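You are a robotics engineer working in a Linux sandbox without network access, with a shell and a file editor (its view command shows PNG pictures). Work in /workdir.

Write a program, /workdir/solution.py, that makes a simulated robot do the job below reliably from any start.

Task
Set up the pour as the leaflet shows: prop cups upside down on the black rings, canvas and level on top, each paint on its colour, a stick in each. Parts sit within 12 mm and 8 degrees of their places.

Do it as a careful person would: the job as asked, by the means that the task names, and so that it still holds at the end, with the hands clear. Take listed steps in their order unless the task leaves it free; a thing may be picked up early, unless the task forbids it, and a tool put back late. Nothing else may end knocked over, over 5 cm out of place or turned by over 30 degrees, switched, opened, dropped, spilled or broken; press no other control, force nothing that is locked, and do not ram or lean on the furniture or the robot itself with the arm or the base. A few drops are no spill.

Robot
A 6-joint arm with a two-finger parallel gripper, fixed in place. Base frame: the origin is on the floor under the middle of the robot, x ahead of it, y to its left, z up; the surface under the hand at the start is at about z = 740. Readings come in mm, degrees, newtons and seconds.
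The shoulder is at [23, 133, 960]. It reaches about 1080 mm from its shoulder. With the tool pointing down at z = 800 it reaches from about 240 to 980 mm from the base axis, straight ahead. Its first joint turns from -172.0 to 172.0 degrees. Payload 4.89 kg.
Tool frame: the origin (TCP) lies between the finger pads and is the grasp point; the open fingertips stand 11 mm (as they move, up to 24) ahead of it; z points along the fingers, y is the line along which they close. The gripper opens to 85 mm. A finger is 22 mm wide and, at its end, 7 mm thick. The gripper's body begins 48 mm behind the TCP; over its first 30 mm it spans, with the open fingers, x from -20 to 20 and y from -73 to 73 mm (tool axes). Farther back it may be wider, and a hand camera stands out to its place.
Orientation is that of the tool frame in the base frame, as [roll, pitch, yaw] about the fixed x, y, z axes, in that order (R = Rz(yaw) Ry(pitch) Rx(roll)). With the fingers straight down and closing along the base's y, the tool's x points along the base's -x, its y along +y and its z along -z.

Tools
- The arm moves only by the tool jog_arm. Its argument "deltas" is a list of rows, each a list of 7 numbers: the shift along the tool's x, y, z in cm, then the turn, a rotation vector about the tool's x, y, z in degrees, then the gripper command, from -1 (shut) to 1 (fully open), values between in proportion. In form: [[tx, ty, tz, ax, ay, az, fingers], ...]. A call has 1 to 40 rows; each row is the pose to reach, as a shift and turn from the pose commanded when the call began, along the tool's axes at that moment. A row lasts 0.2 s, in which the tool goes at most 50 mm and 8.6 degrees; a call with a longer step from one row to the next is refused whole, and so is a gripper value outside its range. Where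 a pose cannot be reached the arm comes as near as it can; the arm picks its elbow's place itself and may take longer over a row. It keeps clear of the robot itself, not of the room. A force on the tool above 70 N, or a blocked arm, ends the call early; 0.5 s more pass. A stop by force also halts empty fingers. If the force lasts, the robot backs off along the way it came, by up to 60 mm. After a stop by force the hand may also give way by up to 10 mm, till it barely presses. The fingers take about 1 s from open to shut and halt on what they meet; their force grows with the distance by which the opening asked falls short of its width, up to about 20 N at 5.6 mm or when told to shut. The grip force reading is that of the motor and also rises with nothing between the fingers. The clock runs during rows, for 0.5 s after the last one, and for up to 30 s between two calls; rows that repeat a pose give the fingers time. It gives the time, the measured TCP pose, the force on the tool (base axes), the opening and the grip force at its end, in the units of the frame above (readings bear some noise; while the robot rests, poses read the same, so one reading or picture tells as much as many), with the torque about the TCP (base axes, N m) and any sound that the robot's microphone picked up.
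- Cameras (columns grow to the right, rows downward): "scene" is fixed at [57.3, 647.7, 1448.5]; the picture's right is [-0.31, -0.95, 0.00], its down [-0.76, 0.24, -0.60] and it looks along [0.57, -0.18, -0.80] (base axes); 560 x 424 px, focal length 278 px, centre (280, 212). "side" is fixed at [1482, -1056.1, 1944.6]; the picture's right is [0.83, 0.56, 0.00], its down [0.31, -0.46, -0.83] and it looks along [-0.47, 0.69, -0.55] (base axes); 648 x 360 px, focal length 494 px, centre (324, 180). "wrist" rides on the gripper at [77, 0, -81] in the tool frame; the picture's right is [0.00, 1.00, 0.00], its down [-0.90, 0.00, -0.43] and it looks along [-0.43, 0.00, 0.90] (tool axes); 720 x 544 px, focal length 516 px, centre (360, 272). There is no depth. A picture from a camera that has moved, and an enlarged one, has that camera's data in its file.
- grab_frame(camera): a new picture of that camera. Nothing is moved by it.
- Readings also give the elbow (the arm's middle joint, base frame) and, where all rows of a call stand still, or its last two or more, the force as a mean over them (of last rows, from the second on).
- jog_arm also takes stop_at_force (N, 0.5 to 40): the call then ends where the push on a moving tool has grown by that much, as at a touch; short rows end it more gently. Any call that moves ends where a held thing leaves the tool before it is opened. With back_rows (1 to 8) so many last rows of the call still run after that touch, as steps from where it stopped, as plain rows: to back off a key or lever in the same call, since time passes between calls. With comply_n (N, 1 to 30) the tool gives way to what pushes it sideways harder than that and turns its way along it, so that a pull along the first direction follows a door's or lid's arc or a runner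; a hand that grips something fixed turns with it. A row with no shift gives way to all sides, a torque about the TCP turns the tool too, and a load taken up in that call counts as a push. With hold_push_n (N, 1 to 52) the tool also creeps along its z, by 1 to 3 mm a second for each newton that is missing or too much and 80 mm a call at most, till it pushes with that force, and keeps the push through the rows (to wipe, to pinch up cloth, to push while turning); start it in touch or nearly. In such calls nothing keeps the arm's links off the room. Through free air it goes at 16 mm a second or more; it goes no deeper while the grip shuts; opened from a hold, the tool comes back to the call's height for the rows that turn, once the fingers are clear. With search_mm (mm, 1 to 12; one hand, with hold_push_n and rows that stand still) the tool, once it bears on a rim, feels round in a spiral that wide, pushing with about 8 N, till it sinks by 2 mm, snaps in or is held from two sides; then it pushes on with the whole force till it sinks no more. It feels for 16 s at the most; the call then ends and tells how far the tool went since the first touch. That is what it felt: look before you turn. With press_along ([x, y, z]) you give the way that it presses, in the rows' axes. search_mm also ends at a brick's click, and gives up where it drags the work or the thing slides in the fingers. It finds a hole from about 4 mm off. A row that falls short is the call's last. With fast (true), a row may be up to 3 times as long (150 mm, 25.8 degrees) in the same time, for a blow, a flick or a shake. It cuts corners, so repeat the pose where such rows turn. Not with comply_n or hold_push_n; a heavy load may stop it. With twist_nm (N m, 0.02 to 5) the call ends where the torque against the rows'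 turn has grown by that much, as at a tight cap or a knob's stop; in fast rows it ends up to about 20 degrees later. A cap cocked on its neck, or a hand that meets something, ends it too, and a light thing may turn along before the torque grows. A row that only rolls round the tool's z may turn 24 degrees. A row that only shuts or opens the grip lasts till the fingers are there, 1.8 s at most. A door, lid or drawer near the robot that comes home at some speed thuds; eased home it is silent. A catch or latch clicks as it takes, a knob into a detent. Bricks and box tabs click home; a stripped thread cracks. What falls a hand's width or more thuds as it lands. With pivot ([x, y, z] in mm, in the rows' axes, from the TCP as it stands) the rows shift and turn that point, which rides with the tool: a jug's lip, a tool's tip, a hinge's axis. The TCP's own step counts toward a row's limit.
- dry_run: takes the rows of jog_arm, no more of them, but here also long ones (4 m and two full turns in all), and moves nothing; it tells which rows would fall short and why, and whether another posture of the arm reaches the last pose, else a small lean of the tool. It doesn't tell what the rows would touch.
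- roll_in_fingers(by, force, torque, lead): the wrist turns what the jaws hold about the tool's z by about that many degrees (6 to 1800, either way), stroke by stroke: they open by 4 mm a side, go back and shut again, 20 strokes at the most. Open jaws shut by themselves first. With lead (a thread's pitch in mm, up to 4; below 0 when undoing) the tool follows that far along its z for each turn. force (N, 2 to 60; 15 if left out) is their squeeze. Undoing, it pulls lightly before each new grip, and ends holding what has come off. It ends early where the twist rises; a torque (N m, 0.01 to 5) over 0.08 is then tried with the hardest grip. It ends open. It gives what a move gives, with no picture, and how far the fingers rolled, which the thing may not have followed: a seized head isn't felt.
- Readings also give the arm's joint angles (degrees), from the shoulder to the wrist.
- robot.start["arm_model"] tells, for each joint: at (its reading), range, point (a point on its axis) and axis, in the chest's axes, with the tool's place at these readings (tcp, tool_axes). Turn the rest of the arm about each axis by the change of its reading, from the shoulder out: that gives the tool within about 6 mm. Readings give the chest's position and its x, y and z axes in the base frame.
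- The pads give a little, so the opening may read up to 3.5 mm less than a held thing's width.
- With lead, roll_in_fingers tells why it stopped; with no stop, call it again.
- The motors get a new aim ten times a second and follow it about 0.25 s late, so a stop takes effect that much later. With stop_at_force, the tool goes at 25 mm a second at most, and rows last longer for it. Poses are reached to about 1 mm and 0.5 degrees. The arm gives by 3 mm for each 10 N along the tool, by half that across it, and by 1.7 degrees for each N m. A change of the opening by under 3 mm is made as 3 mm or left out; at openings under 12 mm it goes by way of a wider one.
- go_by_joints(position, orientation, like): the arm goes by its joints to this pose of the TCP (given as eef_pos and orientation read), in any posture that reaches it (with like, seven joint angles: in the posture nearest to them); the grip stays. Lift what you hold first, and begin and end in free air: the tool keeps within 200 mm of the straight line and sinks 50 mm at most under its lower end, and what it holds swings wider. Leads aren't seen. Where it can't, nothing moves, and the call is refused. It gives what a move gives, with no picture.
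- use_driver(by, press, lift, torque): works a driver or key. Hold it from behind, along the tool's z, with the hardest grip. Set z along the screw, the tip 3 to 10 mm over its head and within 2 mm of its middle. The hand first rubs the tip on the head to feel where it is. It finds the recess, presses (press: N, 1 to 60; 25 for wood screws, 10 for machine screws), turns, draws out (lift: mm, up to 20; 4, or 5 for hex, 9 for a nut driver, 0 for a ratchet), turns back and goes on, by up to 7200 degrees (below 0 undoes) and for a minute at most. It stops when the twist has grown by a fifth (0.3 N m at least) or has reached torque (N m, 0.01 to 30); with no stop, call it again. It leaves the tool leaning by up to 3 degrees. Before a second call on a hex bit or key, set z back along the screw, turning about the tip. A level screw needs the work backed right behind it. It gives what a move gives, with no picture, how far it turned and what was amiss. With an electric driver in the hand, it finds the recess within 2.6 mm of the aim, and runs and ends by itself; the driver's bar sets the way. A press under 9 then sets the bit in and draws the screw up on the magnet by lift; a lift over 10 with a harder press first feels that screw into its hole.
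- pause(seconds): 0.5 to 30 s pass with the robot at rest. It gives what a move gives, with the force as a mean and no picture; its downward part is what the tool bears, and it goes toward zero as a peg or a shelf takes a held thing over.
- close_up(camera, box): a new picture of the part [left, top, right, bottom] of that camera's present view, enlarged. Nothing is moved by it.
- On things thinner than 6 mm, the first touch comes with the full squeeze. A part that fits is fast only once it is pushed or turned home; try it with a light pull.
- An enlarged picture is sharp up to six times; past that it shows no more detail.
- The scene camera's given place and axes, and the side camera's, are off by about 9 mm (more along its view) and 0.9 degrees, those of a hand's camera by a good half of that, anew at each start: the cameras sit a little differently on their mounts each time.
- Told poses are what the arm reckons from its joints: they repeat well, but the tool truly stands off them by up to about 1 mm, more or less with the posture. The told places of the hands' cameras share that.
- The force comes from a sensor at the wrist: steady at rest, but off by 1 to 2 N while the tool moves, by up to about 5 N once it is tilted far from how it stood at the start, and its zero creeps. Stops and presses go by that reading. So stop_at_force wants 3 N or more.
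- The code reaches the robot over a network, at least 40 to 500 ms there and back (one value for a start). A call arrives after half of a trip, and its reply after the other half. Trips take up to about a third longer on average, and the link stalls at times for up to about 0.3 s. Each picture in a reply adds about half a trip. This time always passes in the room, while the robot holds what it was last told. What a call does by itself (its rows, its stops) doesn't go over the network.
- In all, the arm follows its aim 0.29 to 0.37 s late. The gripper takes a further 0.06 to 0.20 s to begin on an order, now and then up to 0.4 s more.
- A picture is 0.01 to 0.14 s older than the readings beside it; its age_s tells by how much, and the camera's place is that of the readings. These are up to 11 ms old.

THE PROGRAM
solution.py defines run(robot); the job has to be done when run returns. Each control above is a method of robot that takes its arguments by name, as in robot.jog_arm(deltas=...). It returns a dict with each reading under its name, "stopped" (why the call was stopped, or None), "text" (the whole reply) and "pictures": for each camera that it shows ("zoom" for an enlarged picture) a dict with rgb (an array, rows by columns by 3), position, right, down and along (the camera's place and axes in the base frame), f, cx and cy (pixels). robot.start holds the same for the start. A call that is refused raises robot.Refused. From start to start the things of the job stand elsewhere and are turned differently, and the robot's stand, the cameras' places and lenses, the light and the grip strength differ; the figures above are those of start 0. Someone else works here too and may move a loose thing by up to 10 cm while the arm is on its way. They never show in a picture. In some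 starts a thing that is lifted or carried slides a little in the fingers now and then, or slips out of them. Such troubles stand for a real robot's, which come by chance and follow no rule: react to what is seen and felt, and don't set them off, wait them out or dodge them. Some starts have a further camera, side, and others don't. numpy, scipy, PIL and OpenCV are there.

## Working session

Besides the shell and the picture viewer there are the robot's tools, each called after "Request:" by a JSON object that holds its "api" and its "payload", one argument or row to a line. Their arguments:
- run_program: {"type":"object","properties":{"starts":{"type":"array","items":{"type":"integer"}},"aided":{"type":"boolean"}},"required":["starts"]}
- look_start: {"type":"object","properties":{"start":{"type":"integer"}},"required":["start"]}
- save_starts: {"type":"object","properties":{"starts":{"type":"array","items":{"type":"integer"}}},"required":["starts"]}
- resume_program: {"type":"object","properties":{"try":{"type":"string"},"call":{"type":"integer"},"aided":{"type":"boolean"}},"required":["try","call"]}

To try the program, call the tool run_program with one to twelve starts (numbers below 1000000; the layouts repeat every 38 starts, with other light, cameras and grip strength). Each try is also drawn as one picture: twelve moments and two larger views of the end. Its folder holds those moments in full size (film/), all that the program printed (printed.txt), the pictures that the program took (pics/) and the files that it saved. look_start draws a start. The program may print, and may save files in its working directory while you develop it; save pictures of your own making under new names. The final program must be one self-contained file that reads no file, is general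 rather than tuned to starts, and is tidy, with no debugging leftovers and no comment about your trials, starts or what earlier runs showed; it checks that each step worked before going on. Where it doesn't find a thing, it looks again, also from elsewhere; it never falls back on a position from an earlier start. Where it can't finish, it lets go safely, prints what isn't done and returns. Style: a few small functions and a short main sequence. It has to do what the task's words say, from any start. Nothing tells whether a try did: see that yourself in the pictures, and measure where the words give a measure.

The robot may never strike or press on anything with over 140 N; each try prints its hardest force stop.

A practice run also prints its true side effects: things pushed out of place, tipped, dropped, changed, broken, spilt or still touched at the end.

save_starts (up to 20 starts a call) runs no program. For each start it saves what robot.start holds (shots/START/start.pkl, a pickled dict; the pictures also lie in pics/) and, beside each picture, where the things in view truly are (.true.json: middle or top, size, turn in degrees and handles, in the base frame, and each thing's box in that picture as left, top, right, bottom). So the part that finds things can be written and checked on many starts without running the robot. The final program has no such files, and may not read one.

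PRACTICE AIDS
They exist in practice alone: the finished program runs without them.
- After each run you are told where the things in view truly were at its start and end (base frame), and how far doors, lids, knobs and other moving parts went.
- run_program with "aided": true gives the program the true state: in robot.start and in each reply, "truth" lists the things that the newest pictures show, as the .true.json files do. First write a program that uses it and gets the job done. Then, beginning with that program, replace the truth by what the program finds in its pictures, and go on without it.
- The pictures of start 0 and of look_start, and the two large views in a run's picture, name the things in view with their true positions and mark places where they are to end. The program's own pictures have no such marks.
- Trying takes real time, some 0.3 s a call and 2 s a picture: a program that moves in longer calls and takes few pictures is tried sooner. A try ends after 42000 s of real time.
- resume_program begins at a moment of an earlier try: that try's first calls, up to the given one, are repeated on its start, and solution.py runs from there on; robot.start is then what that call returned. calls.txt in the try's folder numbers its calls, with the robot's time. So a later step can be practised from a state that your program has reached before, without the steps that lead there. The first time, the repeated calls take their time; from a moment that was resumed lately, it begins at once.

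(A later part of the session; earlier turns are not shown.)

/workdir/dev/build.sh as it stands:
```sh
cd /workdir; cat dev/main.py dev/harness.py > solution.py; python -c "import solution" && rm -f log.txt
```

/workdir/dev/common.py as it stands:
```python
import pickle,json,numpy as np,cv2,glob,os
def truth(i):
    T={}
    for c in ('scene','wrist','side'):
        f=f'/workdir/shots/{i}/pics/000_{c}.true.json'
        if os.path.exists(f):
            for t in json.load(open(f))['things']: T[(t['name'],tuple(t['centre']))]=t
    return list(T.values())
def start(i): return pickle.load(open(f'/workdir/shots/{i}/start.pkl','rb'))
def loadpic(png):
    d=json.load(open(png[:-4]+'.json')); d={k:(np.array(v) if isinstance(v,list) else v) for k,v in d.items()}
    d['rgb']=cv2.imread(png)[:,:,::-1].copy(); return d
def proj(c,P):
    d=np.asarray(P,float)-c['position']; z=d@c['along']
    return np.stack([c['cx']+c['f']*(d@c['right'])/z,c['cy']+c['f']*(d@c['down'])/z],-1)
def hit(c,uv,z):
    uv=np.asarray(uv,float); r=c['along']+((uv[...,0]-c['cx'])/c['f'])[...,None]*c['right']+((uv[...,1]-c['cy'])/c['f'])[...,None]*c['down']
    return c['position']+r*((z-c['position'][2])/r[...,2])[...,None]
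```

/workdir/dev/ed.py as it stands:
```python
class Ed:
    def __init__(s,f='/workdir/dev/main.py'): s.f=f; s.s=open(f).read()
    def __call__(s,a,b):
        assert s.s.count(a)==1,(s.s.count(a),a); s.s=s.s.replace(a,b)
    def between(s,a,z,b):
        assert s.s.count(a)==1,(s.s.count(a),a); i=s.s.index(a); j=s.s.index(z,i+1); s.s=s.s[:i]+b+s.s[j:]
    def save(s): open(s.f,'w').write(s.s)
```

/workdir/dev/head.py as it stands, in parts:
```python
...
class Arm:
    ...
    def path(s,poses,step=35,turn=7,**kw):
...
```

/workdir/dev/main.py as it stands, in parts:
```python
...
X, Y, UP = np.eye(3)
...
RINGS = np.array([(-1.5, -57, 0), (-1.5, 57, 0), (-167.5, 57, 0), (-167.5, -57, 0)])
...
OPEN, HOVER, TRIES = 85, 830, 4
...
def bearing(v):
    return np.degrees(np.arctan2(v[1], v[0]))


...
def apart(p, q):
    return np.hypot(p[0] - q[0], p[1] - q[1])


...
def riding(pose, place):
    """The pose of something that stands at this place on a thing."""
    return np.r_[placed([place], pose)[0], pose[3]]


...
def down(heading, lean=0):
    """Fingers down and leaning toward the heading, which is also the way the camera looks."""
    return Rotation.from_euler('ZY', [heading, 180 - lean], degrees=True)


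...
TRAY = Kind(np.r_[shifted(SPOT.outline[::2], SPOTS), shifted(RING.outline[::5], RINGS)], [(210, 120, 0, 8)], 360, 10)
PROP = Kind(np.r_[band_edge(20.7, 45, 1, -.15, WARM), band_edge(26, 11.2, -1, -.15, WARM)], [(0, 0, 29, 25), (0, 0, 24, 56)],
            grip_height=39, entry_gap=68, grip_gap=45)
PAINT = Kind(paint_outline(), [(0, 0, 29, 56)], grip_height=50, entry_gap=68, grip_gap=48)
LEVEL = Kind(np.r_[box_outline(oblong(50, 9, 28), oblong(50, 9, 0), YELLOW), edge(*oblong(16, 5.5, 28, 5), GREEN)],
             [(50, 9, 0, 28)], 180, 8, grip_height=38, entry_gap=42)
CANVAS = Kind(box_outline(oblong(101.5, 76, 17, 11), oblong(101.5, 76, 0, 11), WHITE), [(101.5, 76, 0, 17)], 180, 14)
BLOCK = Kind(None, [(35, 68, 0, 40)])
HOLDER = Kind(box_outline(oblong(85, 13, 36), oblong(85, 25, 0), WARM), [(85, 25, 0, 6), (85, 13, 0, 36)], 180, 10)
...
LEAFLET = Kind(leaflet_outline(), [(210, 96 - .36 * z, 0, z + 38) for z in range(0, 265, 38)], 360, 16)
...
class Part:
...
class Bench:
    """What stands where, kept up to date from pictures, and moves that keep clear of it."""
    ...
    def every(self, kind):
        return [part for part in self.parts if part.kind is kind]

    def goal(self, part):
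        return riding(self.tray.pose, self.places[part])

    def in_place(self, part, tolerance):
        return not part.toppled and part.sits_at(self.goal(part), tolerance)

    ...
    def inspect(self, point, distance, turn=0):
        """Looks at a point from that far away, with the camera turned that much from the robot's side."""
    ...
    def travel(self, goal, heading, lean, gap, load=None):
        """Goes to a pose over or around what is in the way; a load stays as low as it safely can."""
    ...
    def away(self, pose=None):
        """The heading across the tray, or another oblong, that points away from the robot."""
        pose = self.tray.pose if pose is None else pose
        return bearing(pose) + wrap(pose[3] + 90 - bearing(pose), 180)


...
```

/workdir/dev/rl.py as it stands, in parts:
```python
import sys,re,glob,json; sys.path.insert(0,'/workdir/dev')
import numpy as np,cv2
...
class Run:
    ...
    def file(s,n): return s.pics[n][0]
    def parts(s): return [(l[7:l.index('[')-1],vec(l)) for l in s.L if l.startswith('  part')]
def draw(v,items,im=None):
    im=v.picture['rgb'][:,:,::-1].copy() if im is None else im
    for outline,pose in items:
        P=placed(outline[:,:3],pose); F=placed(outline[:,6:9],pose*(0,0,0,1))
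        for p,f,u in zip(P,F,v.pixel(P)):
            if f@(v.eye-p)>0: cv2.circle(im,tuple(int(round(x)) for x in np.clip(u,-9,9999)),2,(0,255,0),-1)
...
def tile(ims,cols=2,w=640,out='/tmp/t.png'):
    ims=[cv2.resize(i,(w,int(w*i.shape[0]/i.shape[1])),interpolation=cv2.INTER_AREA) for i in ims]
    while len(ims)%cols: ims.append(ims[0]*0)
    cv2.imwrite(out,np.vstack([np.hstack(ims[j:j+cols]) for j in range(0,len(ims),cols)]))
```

```bash
cd /workdir && awk '/^[0-9]+ /{n=$1} n>=146&&n<=200' runs/038_start157/log.txt | grep -v 'pau0\|let_go/grip' | cut -c1-170; grep '  part' runs/038_start157/log.txt; ls runs/038_start157/film; cat > /tmp/v.py <<'EOF'
import sys; sys.path.insert(0,'/workdir/dev')
from rl import *
R=Run('038_start157'); ns=[n for n in R.pics if 145<n<215]; print(ns)
ims=[]
for n in ns:
    im=cv2.imread(R.file(n)); cv2.putText(im,str(n),(10,40),0,1.2,(0,255,255),3); ims.append(im)
tile(ims,3,440)
EOF
python /tmp/v.py
```

```text
146 t347 jog5 put/hover/travel [372 495 895] [-180 0 -45] F [-0.4 0.3 0.0] g60.0/0.0  
147 t348 jog2 put/hover/move [372 495 895] [-180 0 -45] F [-0.1 0.4 -0.4] g60.0/0.1  
148 PIC put/hover/look
    saw level [372.2 495.4 817.0 314.9] d0.8 s0.53 
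149 t355 jog26 misplaced/inspect/travel [322 448 1072] [-180 0 -135] F [0.4 0.2 -0.7] g85.1/0.0  
150 PIC misplaced/inspect/look
    saw level [370.9 495.1 817.0 314.9] d1.3 s0.60 
151 t362 jog30 put/hover/travel [698 185 831] [-180 -0 -165] F [-0.1 0.5 -0.3] g68.0/0.1  
152 t364 jog2 put/hover/move [700 188 830] [-180 -0 -165] F [-0.3 0.1 -0.4] g68.0/0.0  
153 PIC put/hover/look
    saw paint cup [699.0 187.6 740.0 0.0] d0.3 s0.59 
154 t365 jog2 put/take/move [699 188 830] [180 0 -165] F [0.0 0.1 -0.2] g68.0/0.1  
155 t368 jog5 put/take/move [699 187 790] [180 0 -165] F [-0.2 -0.1 0.0] g68.0/0.0  
156 t374 jog25 put/take/grip [699 187 791] [180 0 -165] F [0.0 0.6 0.7] g49.6/2.6  
157 t374 jog1 put/take/grip [699 187 791] [180 0 -165] F [-0.1 0.2 1.0] g49.6/2.5  
160 t382 jog20 put/travel [454 338 816] [180 -0 -158] F [-0.1 -0.4 -0.1] g49.2/2.5  
161 t383 jog2 put/move [455 338 808] [180 -0 -158] F [0.0 0.5 0.2] g49.2/2.9  
162 t386 jog12 put/move [455 338 794] [180 -0 -158] F [-0.5 0.2 0.6] g49.2/2.3 STOP:stopped in row 12: the force on the tool changed by as much as was ask row's line 
166 t391 jog4 put/let_go/move [455 338 835] [180 -0 -158] F [-0.1 0.5 -0.1] g68.0/0.0  
167 t393 jog5 put/hover/travel [455 338 835] [180 -0 -158] F [-0.4 0.2 -0.4] g68.0/0.0  
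168 t394 jog2 put/hover/move [455 338 834] [180 -0 -158] F [-0.3 0.4 0.2] g68.0/0.1  
169 PIC put/hover/look
    saw paint cup [454.9 336.7 744.0 314.9] d1.4 s0.44 
170 t401 jog28 put/hover/travel [775 55 830] [180 0 -172] F [-0.5 0.4 0.0] g68.0/0.1  
171 t402 jog2 put/hover/move [776 56 830] [180 0 -172] F [-0.1 0.1 0.2] g68.0/0.1  
172 PIC put/hover/look
    saw paint cup [775.7 55.1 740.0 0.0] d0.6 s0.55 
173 t404 jog2 put/take/move [776 55 830] [180 0 -173] F [-0.5 0.0 0.2] g68.0/0.0  
174 t406 jog6 put/take/move [775 55 790] [180 0 -173] F [0.1 0.1 0.3] g68.0/0.1  
175 t414 jog25 put/take/grip [775 55 790] [-180 -0 -173] F [0.1 -0.4 2.6] g50.0/2.6  
176 t415 jog1 put/take/grip [775 55 790] [-180 -0 -173] F [0.1 -0.3 2.5] g50.0/3.1  
179 t424 jog24 put/travel [510 280 816] [180 0 180] F [0.0 0.4 0.7] g52.8/7.2 STOP:stopped in row 24: the held thing left the tool; the commanded pose is 
180 t425 jog1 put/travel [511 281 817] [180 -0 180] F [-0.3 -0.3 1.4] g49.6/3.6  
181 t426 jog2 put/move [512 282 808] [180 -0 180] F [-0.3 -0.2 3.6] g49.6/2.8  
182 t428 jog12 put/move [510 281 799] [180 -0 180] F [0.2 0.1 0.6] g49.2/2.5 STOP:stopped in row 9: the force on the tool changed by as much as was aske row's line 
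186 t433 jog4 put/let_go/move [510 281 839] [180 -0 180] F [-0.1 0.5 -0.2] g67.6/0.0  
187 t436 jog5 put/hover/travel [512 281 835] [180 -0 180] F [-0.2 0.3 0.1] g67.6/0.1  
188 t437 jog2 put/hover/move [510 281 834] [180 -0 180] F [0.6 0.5 0.5] g67.6/0.0  
189 PIC put/hover/look
    saw paint cup [454.9 336.1 744.0 314.9] d0.5 s0.48 
    saw paint cup [515.6 279.9 744.0 314.9] d4.8 s0.48 
190 t442 jog18 put/hover/travel [672 97 831] [180 0 -172] F [-0.3 0.1 -0.1] g67.6/0.1  
191 t443 jog2 put/hover/move [672 96 830] [180 0 -172] F [-0.3 -0.1 0.4] g67.6/0.0  
192 PIC put/hover/look
    saw paint cup [671.1 95.6 740.0 0.0] d0.6 s0.55 
193 t444 jog2 put/take/move [671 96 830] [-180 -0 -173] F [0.2 -0.1 0.0] g67.6/0.0  
194 t447 jog6 put/take/move [671 95 790] [-180 -0 -173] F [-0.3 0.1 0.9] g67.6/0.1  
195 t453 jog25 put/take/grip [671 95 791] [-180 -0 -173] F [-0.2 0.2 1.1] g49.6/2.9  
196 t454 jog1 put/take/grip [671 95 791] [-180 -0 -173] F [0.2 0.4 1.5] g49.6/3.3  
199 t462 jog24 put/travel [527 411 816] [180 0 -142] F [0.1 0.5 0.2] g49.6/2.5  
200 t463 jog2 put/move [529 411 809] [180 0 -142] F [-0.2 0.3 0.4] g49.6/2.9  
  part tray [430.8 435.2 744.0 315.0]
  part canvas [189.7 593.2 780.0 138.3]
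  part prop cup [439.7 715.7 740.0 0.0]
  part prop cup [359.6 764.5 740.0 0.0]
  part prop cup [386.8 863.5 740.0 0.0]
  part prop cup [270.2 732.7 740.0 0.0]
  part paint cup [591.9 158.7 740.0 0.0]
  part paint cup [671.5 96.0 740.0 0.0]
  part paint cup [699.0 187.8 740.0 0.0]
  part paint cup [775.8 55.7 740.0 0.0]
  part level [617.6 527.7 740.0 72.3]
  part stick holder [792.5 224.5 740.0 140.7]
  part leaflet [687.6 754.0 740.0 314.6]
  part block [189.7 593.2 740.0 138.3]
00_0s.png
01_32s.png
02_87s.png
03_121s.png
04_154s.png
05_196s.png
06_234s.png
07_296s.png
08_368s.png
09_462s.png
10_570s.png
11_677s.png
[148, 150, 153, 169, 172, 189, 192, 208, 211, 214]
```

View /tmp/t.png

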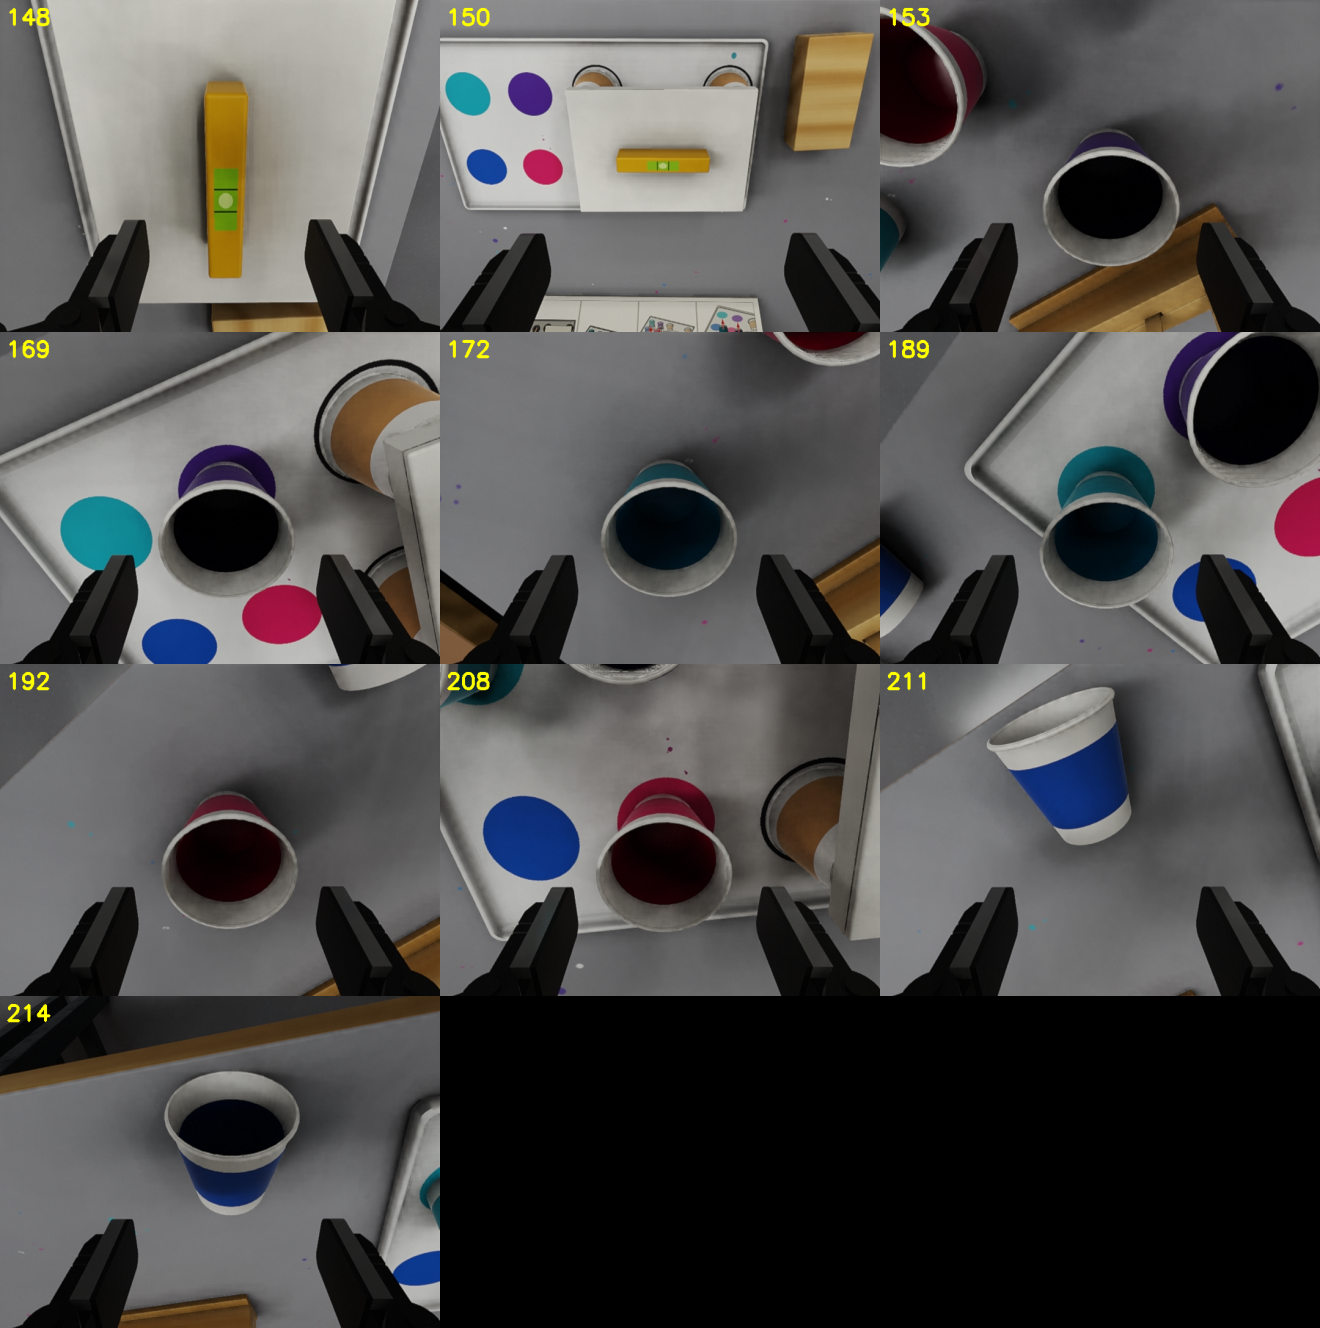

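```bash
cd /workdir && ls runs/038_start157; grep -n -E '^ *(160|170|179)\b' runs/038_start157/calls.txt | cut -c1-600; sed -n 1,60p dev/fake.py
```

```text
calls.txt
film
film.png
log.txt
pics
printed.txt
solution.py
160:160 381.6 s jog_arm
170:170 401.4 s jog_arm
179:179 423.9 s jog_arm
import sys,pickle,time,traceback,io,contextlib,os; sys.path.insert(0,'/workdir/dev')
import numpy as np, main as M
from main import *
from base import Kin
from common import truth,start
np.set_printoptions(precision=0,suppress=True,linewidth=200)
K6=[0,1,3,4,5,6]
LAY=pickle.load(open('/workdir/dev/layouts.pkl','rb'))
K={'tray':TRAY,'canvas':CANVAS,'prop cup':PROP,'paint cup':PAINT,'level':LEVEL,'stick holder':HOLDER,'leaflet':LEAFLET,'block':BLOCK}
def ring(n,p):
    a,b,r,_=K[n].solids[0]
    return placed(circle(r,0,48)[0] if r else oblong(a,b,0,30)[0],p)
def clear(n,p,P,gap):
    return not any(Part(m,K[m],q).covers(ring(n,p),gap).any() or Part(n,K[n],p).covers(ring(m,q),gap).any() for m,q in P)
def layout(i):
    if i<38: return [(n,p.copy()) for n,p in LAY[i]]
    g=np.random.default_rng(i); gap=float(os.environ.get('GAP',18))
    while True:
        B=LAY[int(g.integers(38))]; tray=B[0][1]+np.r_[g.uniform(-15,15,2),0,g.uniform(-3,3)]; P=[('tray',tray)]
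        for k in (1,12,11,10,2,3,4,5,6,7,8,9):
            for _ in range(200):
                O=LAY[int(g.integers(38))]; n,p=O[k]; p=p+np.r_[tray[:2]-O[0][1][:2]+g.uniform(-15,15,2),0,g.uniform(-4,4)]
                if n=='canvas':
                    if clear('block',p,P,22): P+=[(n,p),('block',p-(0,0,40,0))]; break
                elif clear(n,p,P,{'leaflet':30,'level':25}.get(n,gap)) and clear(n,p,[q for q in P if q[0]=='leaflet'],34) and (n=='leaflet' or np.hypot(*p[:2])<{'prop cup':1070,'paint cup':1095}.get(n,1000)): P.append((n,p)); break
            else: break
        else: return P
class Fake:
    class Refused(Exception): pass
    def __init__(s,i):
        s.start=start(i%38); s.k=Kin(s.start); s.q=np.array(s.start['joint angles'])[K6]; s.gap=85; s.notes=[]; s.rows=0; s.spare=np.full(6,999.)
    def reply(s):
        p,R,_,_=s.k.fk(s.q); g=s.gap
        if g<1: g=17 if abs(R[2,2])<.5 else 10 if p[2]>850 and s.stick else 18
        return dict(eef_pos=p,orientation=Rotation.from_matrix(R).as_euler('xyz',degrees=True),stopped=None,finger_gap=g,grasp_force=5)
    stick=False
    def jog_arm(s,deltas,**kw):
        p0,R0,_,_=s.k.fk(s.q); last=np.zeros(7); assert len(deltas)<=40
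        for d in np.array(deltas):
            assert np.linalg.norm(d[:3]-last[:3])<5 and (Rotation.from_rotvec(last[3:6],degrees=True).inv()*Rotation.from_rotvec(d[3:6],degrees=True)).magnitude()<np.radians(8.6); last=d
            p=p0+R0@d[:3]*10; R=R0@Rotation.from_rotvec(d[3:6],degrees=True).as_matrix(); q=s.k.ik(p,R,s.q); s.gap=(d[6]+1)*42.5; s.rows+=1
            if q is None or (q<s.k.range[:,0]).any() or (q>s.k.range[:,1]).any():
                s.notes.append(('short',[f.name for f in traceback.extract_stack()[-5:-2]],p,q)); break
            s.spare=np.minimum(s.spare,np.minimum(q-s.k.range[:,0],s.k.range[:,1]-q)); s.q=q
        return s.reply()
    def dry_run(s,deltas): return dict(text='ok')
    def pause(s,seconds): return s.reply()
    def go_by_joints(s,position,orientation,like): s.q=np.array(like)[K6]; return s.reply()
def one(i):
    r=Fake(i); L=[]; B=[]
    def survey(b):
        B.append(b); b.sweep(560,1150,10)
        b.parts=[Part(n,K[n],p,n not in('block','leaflet')) for n,p in layout(i)]
        b.tray=b.parts[0]
        for turn in (80,-80):
            h=b.away()+turn; b.travel(at(b.tray.pose[:3]-unit(h)*110,1060),h,0,OPEN)
        M.mean_hue=lambda *a:np.random.uniform(0,360); np.random.seed(i); assign_places(b,[])
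    STEPS['finding the parts']=survey; Bench.photo=lambda s:None; Bench.track=lambda *a:True
    def search(k,v,c,*a): r.stick=True; return [(c.copy(),1)]
    Kind.search=search
```

```bash
cd /workdir && cat > dev/route.py <<'EOF'
import sys; sys.path.insert(0,'/workdir/dev')
from rl import *
from common import start
import matplotlib
EOF
python -c "import matplotlib" 2>&1; cat > /tmp/r.py <<'EOF'
import sys; sys.path.insert(0,'/workdir/dev')
from rl import *
from common import start
K={'tray':TRAY,'canvas':CANVAS,'prop cup':PROP,'paint cup':PAINT,'level':LEVEL,'stick holder':HOLDER,'leaflet':LEAFLET,'block':BLOCK}
R=Run('038_start157')
class Rb: start=start(157%38)
b=Bench(Rb); b.parts=[Part(n,K[n],p) for n,p in R.parts()]; b.tray=b.parts[0]
for p,q in zip(b.every(PROP),RINGS): p.pose=riding(b.tray.pose,q)
b.every(CANVAS)[0].pose=np.array([372,496,800,-45.]); b.every(LEVEL)[0].pose=np.array([372,496,817,-45.])
blue,pink,purple,teal=b.every(PAINT)
def go(load,p,h0,goal,h1):
    b.arm.p=np.array(p,float); b.arm.R=down(h0); b.arm.gap=48
    def follow(poses,**k):
        for p,Rr,g in poses: print(p,'head %.0f'%(bearing(Rr.apply(Y))-90),'blue %.0f pink %.0f'%(apart(p,blue.pose),apart(p,pink.pose)))
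        return True
    b.arm.follow=follow; load.pose[3]=h0
    b.travel(np.array(goal,float),h1,0,48,load); print()
go(purple,[699,187,791],15,[455,338,808],22)
purple.pose=np.array([455,337,744,0.])
go(teal,[775,55,791],7,[512,282,808],0)
EOF
python /tmp/r.py
```

```text
Traceback (most recent call last):
  File "<string>", line 1, in <module>
    import matplotlib
ModuleNotFoundError: No module named 'matplotlib'
[699. 187. 805.] head 15 blue 111 pink 95
[699. 187. 805.] head 15 blue 111 pink 95
[684.6 195.9 805. ] head 15 blue 100 pink 101
[670.3 204.8 805. ] head 15 blue 91 pink 109
[655.9 213.6 805. ] head 15 blue 84 pink 119
[641.6 222.5 805. ] head 15 blue 81 pink 130
[627.2 231.4 805. ] head 16 blue 81 pink 142
[612.9 240.3 817. ] head 16 blue 84 pink 156
[598.5 249.2 817. ] head 16 blue 91 pink 170
[584.2 258.1 817. ] head 17 blue 100 pink 184
[569.8 266.9 817. ] head 17 blue 110 pink 199
[555.5 275.8 817. ] head 17 blue 123 pink 214
[541.1 284.7 817. ] head 18 blue 136 pink 229
[526.8 293.6 817. ] head 18 blue 150 pink 245
[512.4 302.5 817. ] head 19 blue 164 pink 261
[498.1 311.4 817. ] head 20 blue 179 pink 277
[483.7 320.2 817. ] head 20 blue 194 pink 292
[469.4 329.1 817. ] head 21 blue 210 pink 309
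[455. 338. 817.] head 22 blue 226 pink 325

[775.  55. 805.] head 7 blue 210 pink 111
[775.  55. 805.] head 7 blue 210 pink 111
[768.   71.2 805. ] head 7 blue 197 pink 100
[760.9  87.3 805. ] head 7 blue 183 pink 90
[753.9 103.5 805. ] head 7 blue 171 pink 83
[746.8 119.6 805. ] head 7 blue 160 pink 79
[739.8 135.8 805. ] head 7 blue 150 pink 79
[732.7 151.9 805. ] head 6 blue 141 pink 83
[722.9 166.  805. ] head 6 blue 131 pink 87
[709.5 177.6 805. ] head 6 blue 119 pink 90
[696.2 189.1 805. ] head 6 blue 109 pink 96
[682.8 200.6 805. ] head 5 blue 100 pink 105
[669.5 212.1 805. ] head 5 blue 94 pink 116
[656.2 223.6 805. ] head 5 blue 91 pink 129
[642.8 235.1 805. ] head 4 blue 92 pink 142
[629.5 246.7 805. ] head 4 blue 96 pink 156
[614.1 254.3 817. ] head 3 blue 98 pink 168
[597.1 258.9 817. ] head 3 blue 100 pink 179
[580.1 263.5 817. ] head 2 blue 106 pink 191
[563.  268.2 817. ] head 2 blue 113 pink 203
[546.  272.8 817. ] head 1 blue 123 pink 217
[529.  277.4 817. ] head 1 blue 134 pink 231
[512. 282. 817.] head 0 blue 147 pink 245
```

```bash
cd /workdir && cat > /tmp/v.py <<'EOF'
import sys; sys.path.insert(0,'/workdir/dev')
from rl import *
ims=[]
for f in sorted(glob.glob('/workdir/runs/038_start157/film/*.png'))[5:11]:
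    im=cv2.imread(f); print(im.shape); h,w=im.shape[:2]; im=cv2.resize(im[int(.1*h):int(.65*h),int(.2*w):int(.7*w)],None,fx=3,fy=3,interpolation=cv2.INTER_CUBIC); cv2.putText(im,f[-12:],(10,40),0,1.2,(0,255,255),3); ims.append(im)
tile(ims,3,520)
EOF
python /tmp/v.py; awk '/^[0-9]+ /{n=$1} /saw paint/{print n,$0}' runs/038_start157/log.txt | head; grep -n 'HEARD' runs/038_start157/log.txt
```

```text
(400, 640, 3)
(400, 640, 3)
(400, 640, 3)
(400, 640, 3)
(400, 640, 3)
(400, 640, 3)
153     saw paint cup [699.0 187.6 740.0 0.0] d0.3 s0.59 
169     saw paint cup [454.9 336.7 744.0 314.9] d1.4 s0.44 
172     saw paint cup [775.7 55.1 740.0 0.0] d0.6 s0.55 
189     saw paint cup [454.9 336.1 744.0 314.9] d0.5 s0.48 
189     saw paint cup [515.6 279.9 744.0 314.9] d4.8 s0.48 
192     saw paint cup [671.1 95.6 740.0 0.0] d0.6 s0.55 
208     saw paint cup [529.3 410.2 744.0 314.9] d1.6 s0.51 
211     saw paint cup TOPPLED [561.4 133.4 740.0 214.4] d39.6 s0.64 JUMP
214     saw paint cup TOPPLED [561.4 134.0 740.0 215.0] d0.6 s0.36 
232     saw paint cup [585.2 352.6 744.0 314.9] d2.0 s0.48 
```

View /tmp/t.png

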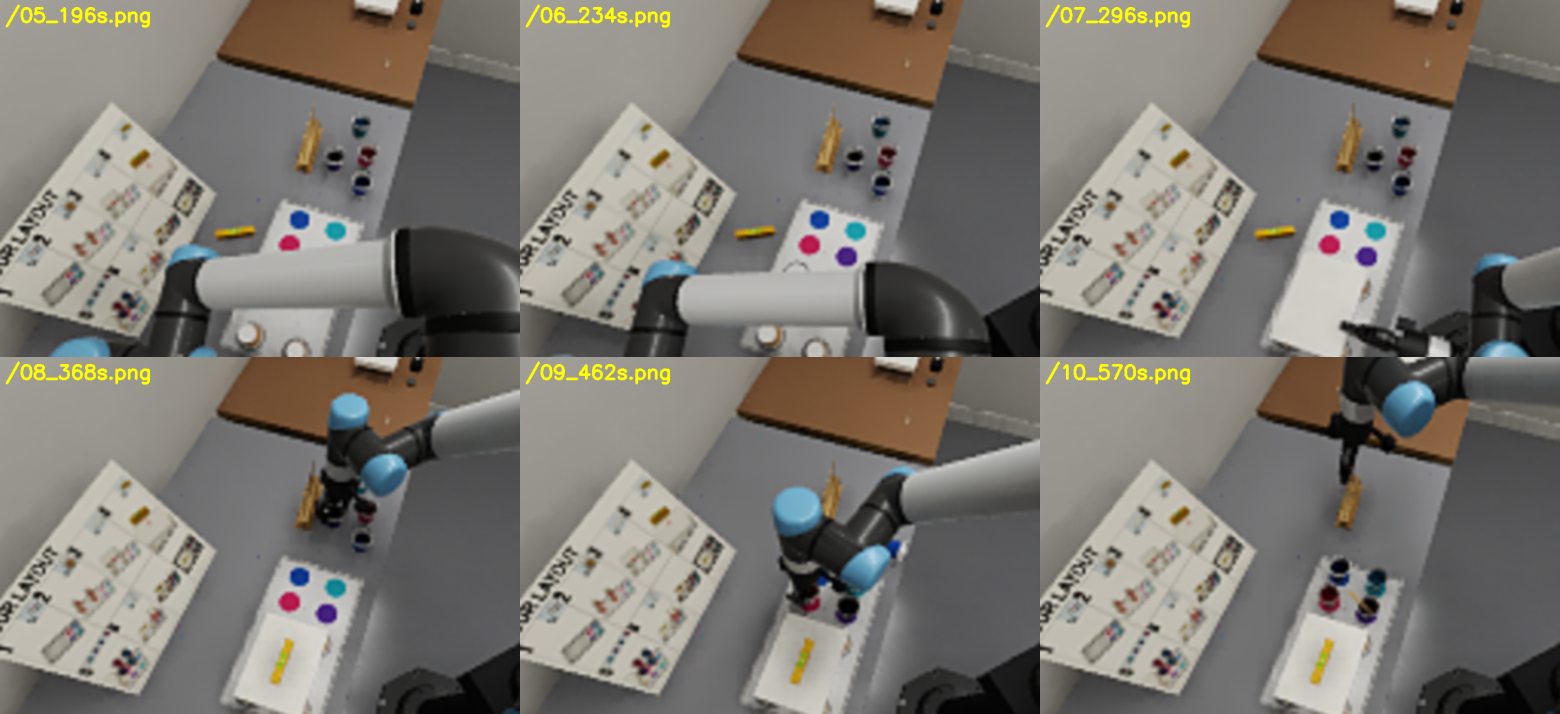

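```bash
cd /workdir && cat > solution.py <<'EOF'
def run(robot):
    o = robot.grab_frame(camera='scene')
    print(robot.start['eef_pos'], [(t['name'][:6], t['centre']) for t in o.get('truth') or [] if 'banded' in t['name']])
    o = robot.grab_frame(camera='wrist')
    print([(t['name'][:6], t['centre']) for t in o.get('truth') or [] if 'banded' in t['name']])
EOF
```

```text
(no output)
```

Request:
{"api": "resume_program", "payload": {
  "try": "038_start157",
  "call": 166,
  "aided": true
}}

```text
start 157: the program ran to its end; ended at 391 s after 2 calls; force stops 0; side effects: none; picture: runs/039_start157/film.png
truly, at the start (base frame, mm): marked pouring tray middle [430.0, 435.0, 746.0], turned -45.0 degrees; empty prop cup middle [439.0, 716.0, 768.0], turned -77.0 degrees; empty prop cup middle [270.0, 734.0, 768.0], turned -79.0 degrees; empty prop cup middle [359.0, 765.0, 768.0], turned -53.0 degrees; empty prop cup middle [386.0, 864.0, 768.0], turned -21.0 degrees; oblong blank canvas middle [189.0, 594.0, 788.0], turned -42.0 degrees; pocket level middle [617.0, 529.0, 754.0], turned 72.0 degrees; pink banded cup middle [670.0, 97.0, 768.0], turned 122.0 degrees; short stir stick middle [745.0, 261.0, 803.0], turned -39.0 degrees; blue banded cup middle [591.0, 160.0, 768.0], turned 164.0 degrees; short stir stick middle [776.0, 236.0, 803.0], turned -39.0 degrees; purple banded cup middle [698.0, 189.0, 768.0], turned -120.0 degrees; teal banded cup middle [775.0, 57.0, 768.0], turned 148.0 degrees; stick holder middle [790.0, 224.0, 758.0], turned -39.0 degrees
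truly, at the end (base frame, mm): marked pouring tray middle [430.0, 435.0, 746.0], turned -45.0 degrees; empty prop cup middle [353.0, 593.0, 772.0], turned -17.0 degrees; empty prop cup middle [272.0, 513.0, 772.0], turned -13.0 degrees; empty prop cup middle [390.0, 396.0, 772.0], turned -77.0 degrees; empty prop cup middle [470.0, 476.0, 772.0], turned -34.0 degrees; oblong blank canvas middle [372.0, 496.0, 809.0], turned -45.0 degrees; pocket level middle [370.0, 496.0, 831.0], turned 135.0 degrees; pink banded cup middle [670.0, 97.0, 768.0], turned 122.0 degrees; blue banded cup middle [591.0, 160.0, 768.0], turned 164.0 degrees; purple banded cup middle [454.0, 337.0, 772.0], turned -111.0 degrees; teal banded cup middle [775.0, 57.0, 768.0], turned 148.0 degrees; stick holder middle [790.0, 224.0, 758.0], turned -39.0 degrees; canvas rest block middle [189.0, 594.0, 760.0], turned -42.0 degrees
[454.9, 337.8, 834.3] [('pink b', [670.0, 97.0, 768.0]), ('blue b', [591.0, 160.0, 768.0]), ('purple', [454.0, 337.0, 772.0]), ('teal b', [775.0, 57.0, 768.0])]
[('pink b', [670.0, 97.0, 768.0]), ('blue b', [591.0, 160.0, 768.0]), ('purple', [454.0, 337.0, 772.0]), ('teal b', [775.0, 57.0, 768.0])]
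```

Request:
{"api": "resume_program", "payload": {
  "try": "038_start157",
  "call": 178,
  "aided": true
}}

```text
start 157: the program ran to its end; ended at 418 s after 2 calls; force stops 0; side effects: pour cup teal is still touched; picture: runs/040_start157/film.png
truly, at the start (base frame, mm): marked pouring tray middle [430.0, 435.0, 746.0], turned -45.0 degrees; empty prop cup middle [439.0, 716.0, 768.0], turned -77.0 degrees; empty prop cup middle [270.0, 734.0, 768.0], turned -79.0 degrees; empty prop cup middle [359.0, 765.0, 768.0], turned -53.0 degrees; empty prop cup middle [386.0, 864.0, 768.0], turned -21.0 degrees; oblong blank canvas middle [189.0, 594.0, 788.0], turned -42.0 degrees; pocket level middle [617.0, 529.0, 754.0], turned 72.0 degrees; pink banded cup middle [670.0, 97.0, 768.0], turned 122.0 degrees; short stir stick middle [745.0, 261.0, 803.0], turned -39.0 degrees; blue banded cup middle [591.0, 160.0, 768.0], turned 164.0 degrees; short stir stick middle [776.0, 236.0, 803.0], turned -39.0 degrees; purple banded cup middle [698.0, 189.0, 768.0], turned -120.0 degrees; teal banded cup middle [775.0, 57.0, 768.0], turned 148.0 degrees; stick holder middle [790.0, 224.0, 758.0], turned -39.0 degrees
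truly, at the end (base frame, mm): marked pouring tray middle [430.0, 435.0, 746.0], turned -45.0 degrees; empty prop cup middle [353.0, 593.0, 772.0], turned -17.0 degrees; empty prop cup middle [272.0, 513.0, 772.0], turned -13.0 degrees; empty prop cup middle [470.0, 476.0, 772.0], turned -34.0 degrees; oblong blank canvas middle [372.0, 496.0, 809.0], turned -45.0 degrees; pocket level middle [370.0, 496.0, 831.0], turned 135.0 degrees; pink banded cup middle [670.0, 97.0, 768.0], turned 122.0 degrees; blue banded cup middle [663.0, 212.0, 768.0], turned 162.0 degrees; purple banded cup middle [454.0, 337.0, 772.0], turned -111.0 degrees; teal banded cup middle [775.0, 55.0, 768.0], turned 148.0 degrees; stick holder middle [790.0, 224.0, 758.0], turned -39.0 degrees
[775.3, 55.0, 790.0] [('pink b', [670.0, 97.0, 768.0]), ('blue b', [663.0, 212.0, 768.0]), ('purple', [454.0, 337.0, 772.0]), ('teal b', [775.0, 55.0, 768.0])]
[('pink b', [670.0, 97.0, 768.0]), ('blue b', [663.0, 212.0, 768.0]), ('purple', [454.0, 337.0, 772.0]), ('teal b', [775.0, 55.0, 768.0])]
```

```bash
cd /workdir && cp dev/main.py solution.py
```

```text
(no output)
```

```bash
cd /workdir && cat > /tmp/e.py <<'EOF'
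import sys; sys.path.insert(0,'/workdir/dev')
from ed import Ed
rep=Ed()
rep('''    def sweep(self, radius, z, lean):''','''    def overlook(self, points, distance):
        """Looks at the middle of some points, square to the tray."""
        middle = np.mean(points, 0)[:3] + 30 * UP
        return self.inspect(middle, distance, self.away() - bearing(middle))

    def sweep(self, radius, z, lean):''')
rep('''    middle = np.mean([bench.goal(part)[:3] for part in parts], 0) + 30 * UP
    view, seen = bench.inspect(middle, 340, bench.away() - bearing(middle))
''','''    view, seen = bench.overlook([bench.goal(part) for part in parts], 340)
''')
rep('''    """Carries a cup or the level to its place, as often as it takes for a look to find it there."""
    arm = bench.arm
    for _ in range(TRIES + 2):
''','''    """Looks over the way and carries a cup or the level to its place, until a close look finds it there."""
    arm = bench.arm
    for _ in range(TRIES + 2):
        if not bench.in_place(part, 5):
            bench.overlook([part.pose, bench.goal(part)], 400)
''')
rep.save()
EOF
python /tmp/e.py; bash dev/build.sh; echo "PROP.grip_gap, PAINT.grip_gap = 44.5, 47.5" >> solution.py
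```

```text
(no output)
```

Request:
{"api": "run_program", "payload": {
  "starts": [156,157,161,164],
  "aided": true
}}

```text
start 156: the program ran to its end; ended at 725 s after 325 calls; force stops 0; side effects: none; picture: runs/041_start156/film.png
truly, at the start (base frame, mm): marked pouring tray middle [513.0, 402.0, 746.0], turned -47.0 degrees; empty prop cup middle [476.0, 692.0, 768.0], turned -36.0 degrees; empty prop cup middle [346.0, 686.0, 768.0], turned -21.0 degrees; empty prop cup middle [419.0, 753.0, 768.0], turned -66.0 degrees; empty prop cup middle [362.0, 867.0, 768.0], turned -80.0 degrees; oblong blank canvas middle [261.0, 567.0, 788.0], turned -46.0 degrees; pocket level middle [883.0, 326.0, 754.0], turned -44.0 degrees; pink banded cup middle [761.0, 177.0, 768.0], turned -98.0 degrees; short stir stick middle [812.0, 291.0, 803.0], turned -43.0 degrees; blue banded cup middle [776.0, 444.0, 768.0], turned -41.0 degrees; short stir stick middle [841.0, 264.0, 803.0], turned -43.0 degrees; purple banded cup middle [808.0, 14.0, 768.0], turned -52.0 degrees; short stir stick middle [868.0, 239.0, 803.0], turned 137.0 degrees; teal banded cup middle [941.0, 364.0, 768.0], turned 150.0 degrees; short stir stick middle [898.0, 212.0, 803.0], turned 137.0 degrees; canvas rest block middle [261.0, 567.0, 760.0], turned -46.0 degrees
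truly, at the end (base frame, mm): marked pouring tray middle [513.0, 402.0, 746.0], turned -47.0 degrees; empty prop cup middle [440.0, 564.0, 772.0], turned -67.0 degrees; empty prop cup middle [356.0, 485.0, 772.0], turned 33.0 degrees; empty prop cup middle [472.0, 365.0, 772.0], turned -82.0 degrees; empty prop cup middle [555.0, 442.0, 772.0], turned -102.0 degrees; oblong blank canvas middle [458.0, 466.0, 809.0], turned -46.0 degrees; pocket level middle [454.0, 464.0, 831.0], turned 133.0 degrees; pink banded cup middle [609.0, 376.0, 772.0], turned -75.0 degrees; short stir stick middle [547.0, 317.0, 795.0], turned 43.0 degrees; blue banded cup middle [665.0, 317.0, 772.0], turned -79.0 degrees; short stir stick middle [602.0, 258.0, 795.0], turned 44.0 degrees; purple banded cup middle [534.0, 304.0, 772.0], turned -17.0 degrees; short stir stick middle [623.0, 388.0, 794.0], turned 42.0 degrees; teal banded cup middle [589.0, 245.0, 772.0], turned 120.0 degrees; short stir stick middle [678.0, 329.0, 795.0], turned 42.0 degrees
The pour is set up.

start 157: the program ran to its end; ended at 697 s after 330 calls; force stops 0; side effects: none; picture: runs/041_start157/film.png
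truly, at the start (base frame, mm): marked pouring tray middle [430.0, 435.0, 746.0], turned -45.0 degrees; empty prop cup middle [439.0, 716.0, 768.0], turned -77.0 degrees; empty prop cup middle [270.0, 734.0, 768.0], turned -79.0 degrees; empty prop cup middle [359.0, 765.0, 768.0], turned -53.0 degrees; empty prop cup middle [386.0, 864.0, 768.0], turned -21.0 degrees; oblong blank canvas middle [189.0, 594.0, 788.0], turned -42.0 degrees; pocket level middle [617.0, 529.0, 754.0], turned 72.0 degrees; pink banded cup middle [670.0, 97.0, 768.0], turned 122.0 degrees; short stir stick middle [745.0, 261.0, 803.0], turned -39.0 degrees; blue banded cup middle [591.0, 160.0, 768.0], turned 164.0 degrees; short stir stick middle [776.0, 236.0, 803.0], turned -39.0 degrees; purple banded cup middle [698.0, 189.0, 768.0], turned -120.0 degrees; teal banded cup middle [775.0, 57.0, 768.0], turned 148.0 degrees; stick holder middle [790.0, 224.0, 758.0], turned -39.0 degrees
truly, at the end (base frame, mm): marked pouring tray middle [430.0, 435.0, 746.0], turned -45.0 degrees; empty prop cup middle [352.0, 593.0, 772.0], turned -76.0 degrees; empty prop cup middle [273.0, 514.0, 772.0], turned -21.0 degrees; empty prop cup middle [389.0, 395.0, 772.0], turned -68.0 degrees; empty prop cup middle [470.0, 477.0, 772.0], turned -44.0 degrees; oblong blank canvas middle [373.0, 496.0, 809.0], turned -45.0 degrees; pocket level middle [371.0, 495.0, 831.0], turned 135.0 degrees; pink banded cup middle [527.0, 410.0, 772.0], turned 127.0 degrees; short stir stick middle [467.0, 350.0, 795.0], turned 46.0 degrees; blue banded cup middle [584.0, 355.0, 772.0], turned 150.0 degrees; short stir stick middle [523.0, 294.0, 795.0], turned 46.0 degrees; purple banded cup middle [454.0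, 338.0, 772.0], turned -112.0 degrees; short stir stick middle [541.0, 421.0, 795.0], turned 44.0 degrees; teal banded cup middle [510.0, 281.0, 772.0], turned 141.0 degrees; short stir stick middle [598.0, 366.0, 795.0], turned 42.0 degrees
The pour is set up.

start 161: the program ran to its end; ended at 742 s after 324 calls; force stops 0; side effects: none; picture: runs/041_start161/film.png
truly, at the start (base frame, mm): marked pouring tray middle [530.0, 375.0, 746.0], turned -54.0 degrees; empty prop cup middle [357.0, 638.0, 768.0], turned -50.0 degrees; empty prop cup middle [317.0, 705.0, 768.0], turned -44.0 degrees; empty prop cup middle [526.0, 667.0, 768.0], turned -54.0 degrees; empty prop cup middle [404.0, 822.0, 768.0], turned -61.0 degrees; oblong blank canvas middle [246.0, 556.0, 788.0], turned -40.0 degrees; pocket level middle [834.0, 390.0, 754.0], turned 116.0 degrees; pink banded cup middle [767.0, 10.0, 768.0], turned 117.0 degrees; blue banded cup middle [676.0, 91.0, 768.0], turned -66.0 degrees; purple banded cup middle [941.0, 290.0, 768.0], turned 99.0 degrees; teal banded cup middle [842.0, 91.0, 768.0], turned 127.0 degrees
truly, at the end (base frame, mm): marked pouring tray middle [530.0, 375.0, 746.0], turned -54.0 degrees; empty prop cup middle [384.0, 478.0, 772.0], turned -78.0 degrees; empty prop cup middle [477.0, 545.0, 772.0], turned -66.0 degrees; empty prop cup middle [483.0, 343.0, 772.0], turned -67.0 degrees; empty prop cup middle [574.0, 410.0, 772.0], turned -85.0 degrees; oblong blank canvas middle [482.0, 445.0, 809.0], turned -54.0 degrees; pocket level middle [478.0, 445.0, 831.0], turned 126.0 degrees; pink banded cup middle [621.0, 338.0, 772.0], turned 139.0 degrees; short stir stick middle [550.0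, 288.0, 795.0], turned 38.0 degrees; blue banded cup middle [669.0, 272.0, 772.0], turned -86.0 degrees; short stir stick middle [599.0, 223.0, 795.0], turned 37.0 degrees; purple banded cup middle [536.0, 276.0, 772.0], turned 136.0 degrees; short stir stick middle [635.0, 349.0, 795.0], turned 37.0 degrees; teal banded cup middle [585.0, 212.0, 772.0], turned 121.0 degrees; short stir stick middle [684.0, 283.0, 795.0], turned 31.0 degrees
The pour is set up.

start 164: the program ran to its end; ended at 768 s after 344 calls; force stops 0; side effects: none; picture: runs/041_start164/film.png
truly, at the start (base frame, mm): marked pouring tray middle [508.0, 417.0, 746.0], turned -42.0 degrees; empty prop cup middle [517.0, 700.0, 768.0], turned -35.0 degrees; empty prop cup middle [300.0, 778.0, 768.0], turned -61.0 degrees; empty prop cup middle [462.0, 792.0, 768.0], turned -13.0 degrees; empty prop cup middle [390.0, 733.0, 768.0], turned -23.0 degrees; oblong blank canvas middle [277.0, 571.0, 788.0], turned -47.0 degrees; pocket level middle [778.0, 454.0, 754.0], turned 11.0 degrees; pink banded cup middle [725.0, 135.0, 768.0], turned 1.0 degrees; blue banded cup middle [759.0, 240.0, 768.0], turned 160.0 degrees; short stir stick middle [839.0, 288.0, 803.0], turned -51.0 degrees; purple banded cup middle [941.0, 319.0, 768.0], turned 109.0 degrees; short stir stick middle [862.0, 259.0, 803.0], turned 129.0 degrees; teal banded cup middle [823.0, 173.0, 768.0], turned -17.0 degrees; short stir stick middle [887.0, 228.0, 803.0], turned 129.0 degrees
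truly, at the end (base frame, mm): marked pouring tray middle [508.0, 417.0, 746.0], turned -42.0 degrees; empty prop cup middle [466.0, 376.0, 772.0], turned -42.0 degrees; empty prop cup middle [421.0, 572.0, 772.0], turned -77.0 degrees; empty prop cup middle [545.0, 460.0, 772.0], turned -33.0 degrees; empty prop cup middle [344.0, 489.0, 772.0], turned 45.0 degrees; oblong blank canvas middle [447.0, 474.0, 809.0], turned -42.0 degrees; pocket level middle [445.0, 475.0, 831.0], turned -42.0 degrees; pink banded cup middle [536.0, 323.0, 772.0], turned 31.0 degrees; short stir stick middle [549.0, 335.0, 794.0], turned 47.0 degrees; blue banded cup middle [663.0, 344.0, 772.0], turned 149.0 degrees; short stir stick middle [604.0, 281.0, 795.0], turned 47.0 degrees; purple banded cup middle [604.0, 399.0, 772.0], turned 123.0 degrees; short stir stick middle [615.0, 413.0, 795.0], turned 49.0 degrees; teal banded cup middle [593.0, 268.0, 772.0], turned -31.0 degrees; short stir stick middle [674.0, 358.0, 795.0], turned 47.0 degrees
The pour is set up.
```

```bash
cd /workdir && python dev/sum.py 041; cp dev/main.py solution.py
```

```text
041_start156 n 325 takes 21  | 259 STOP add_stick/stand_stick g10.1/41.0; 277 STOP add_stick/stand_stick g10.1/41.0; 295 STOP add_stick/stand_stick g10.1/41.1; 313 STOP add_stick/stand_stick g10.1/40.6 
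041_start157 n 330 takes 21  | 98 prop cup d50.9 s0.40; 300 STOP add_stick/stand_stick g10.1/20.3 | low 121:pro.36
041_start161 n 324 takes 21  | 312 STOP add_stick/stand_stick g10.1/43.7 | low 92:pro.33
041_start164 n 344 takes 23  | 216 STOP put/travel g48.6/7.5; 217 STOP put/travel g47.9/0.1; 223 paint cup d54.5 s0.47; 332 STOP add_stick/stand_stick g10.1/33.0 | low 71:pro.33 115:pro.32
```

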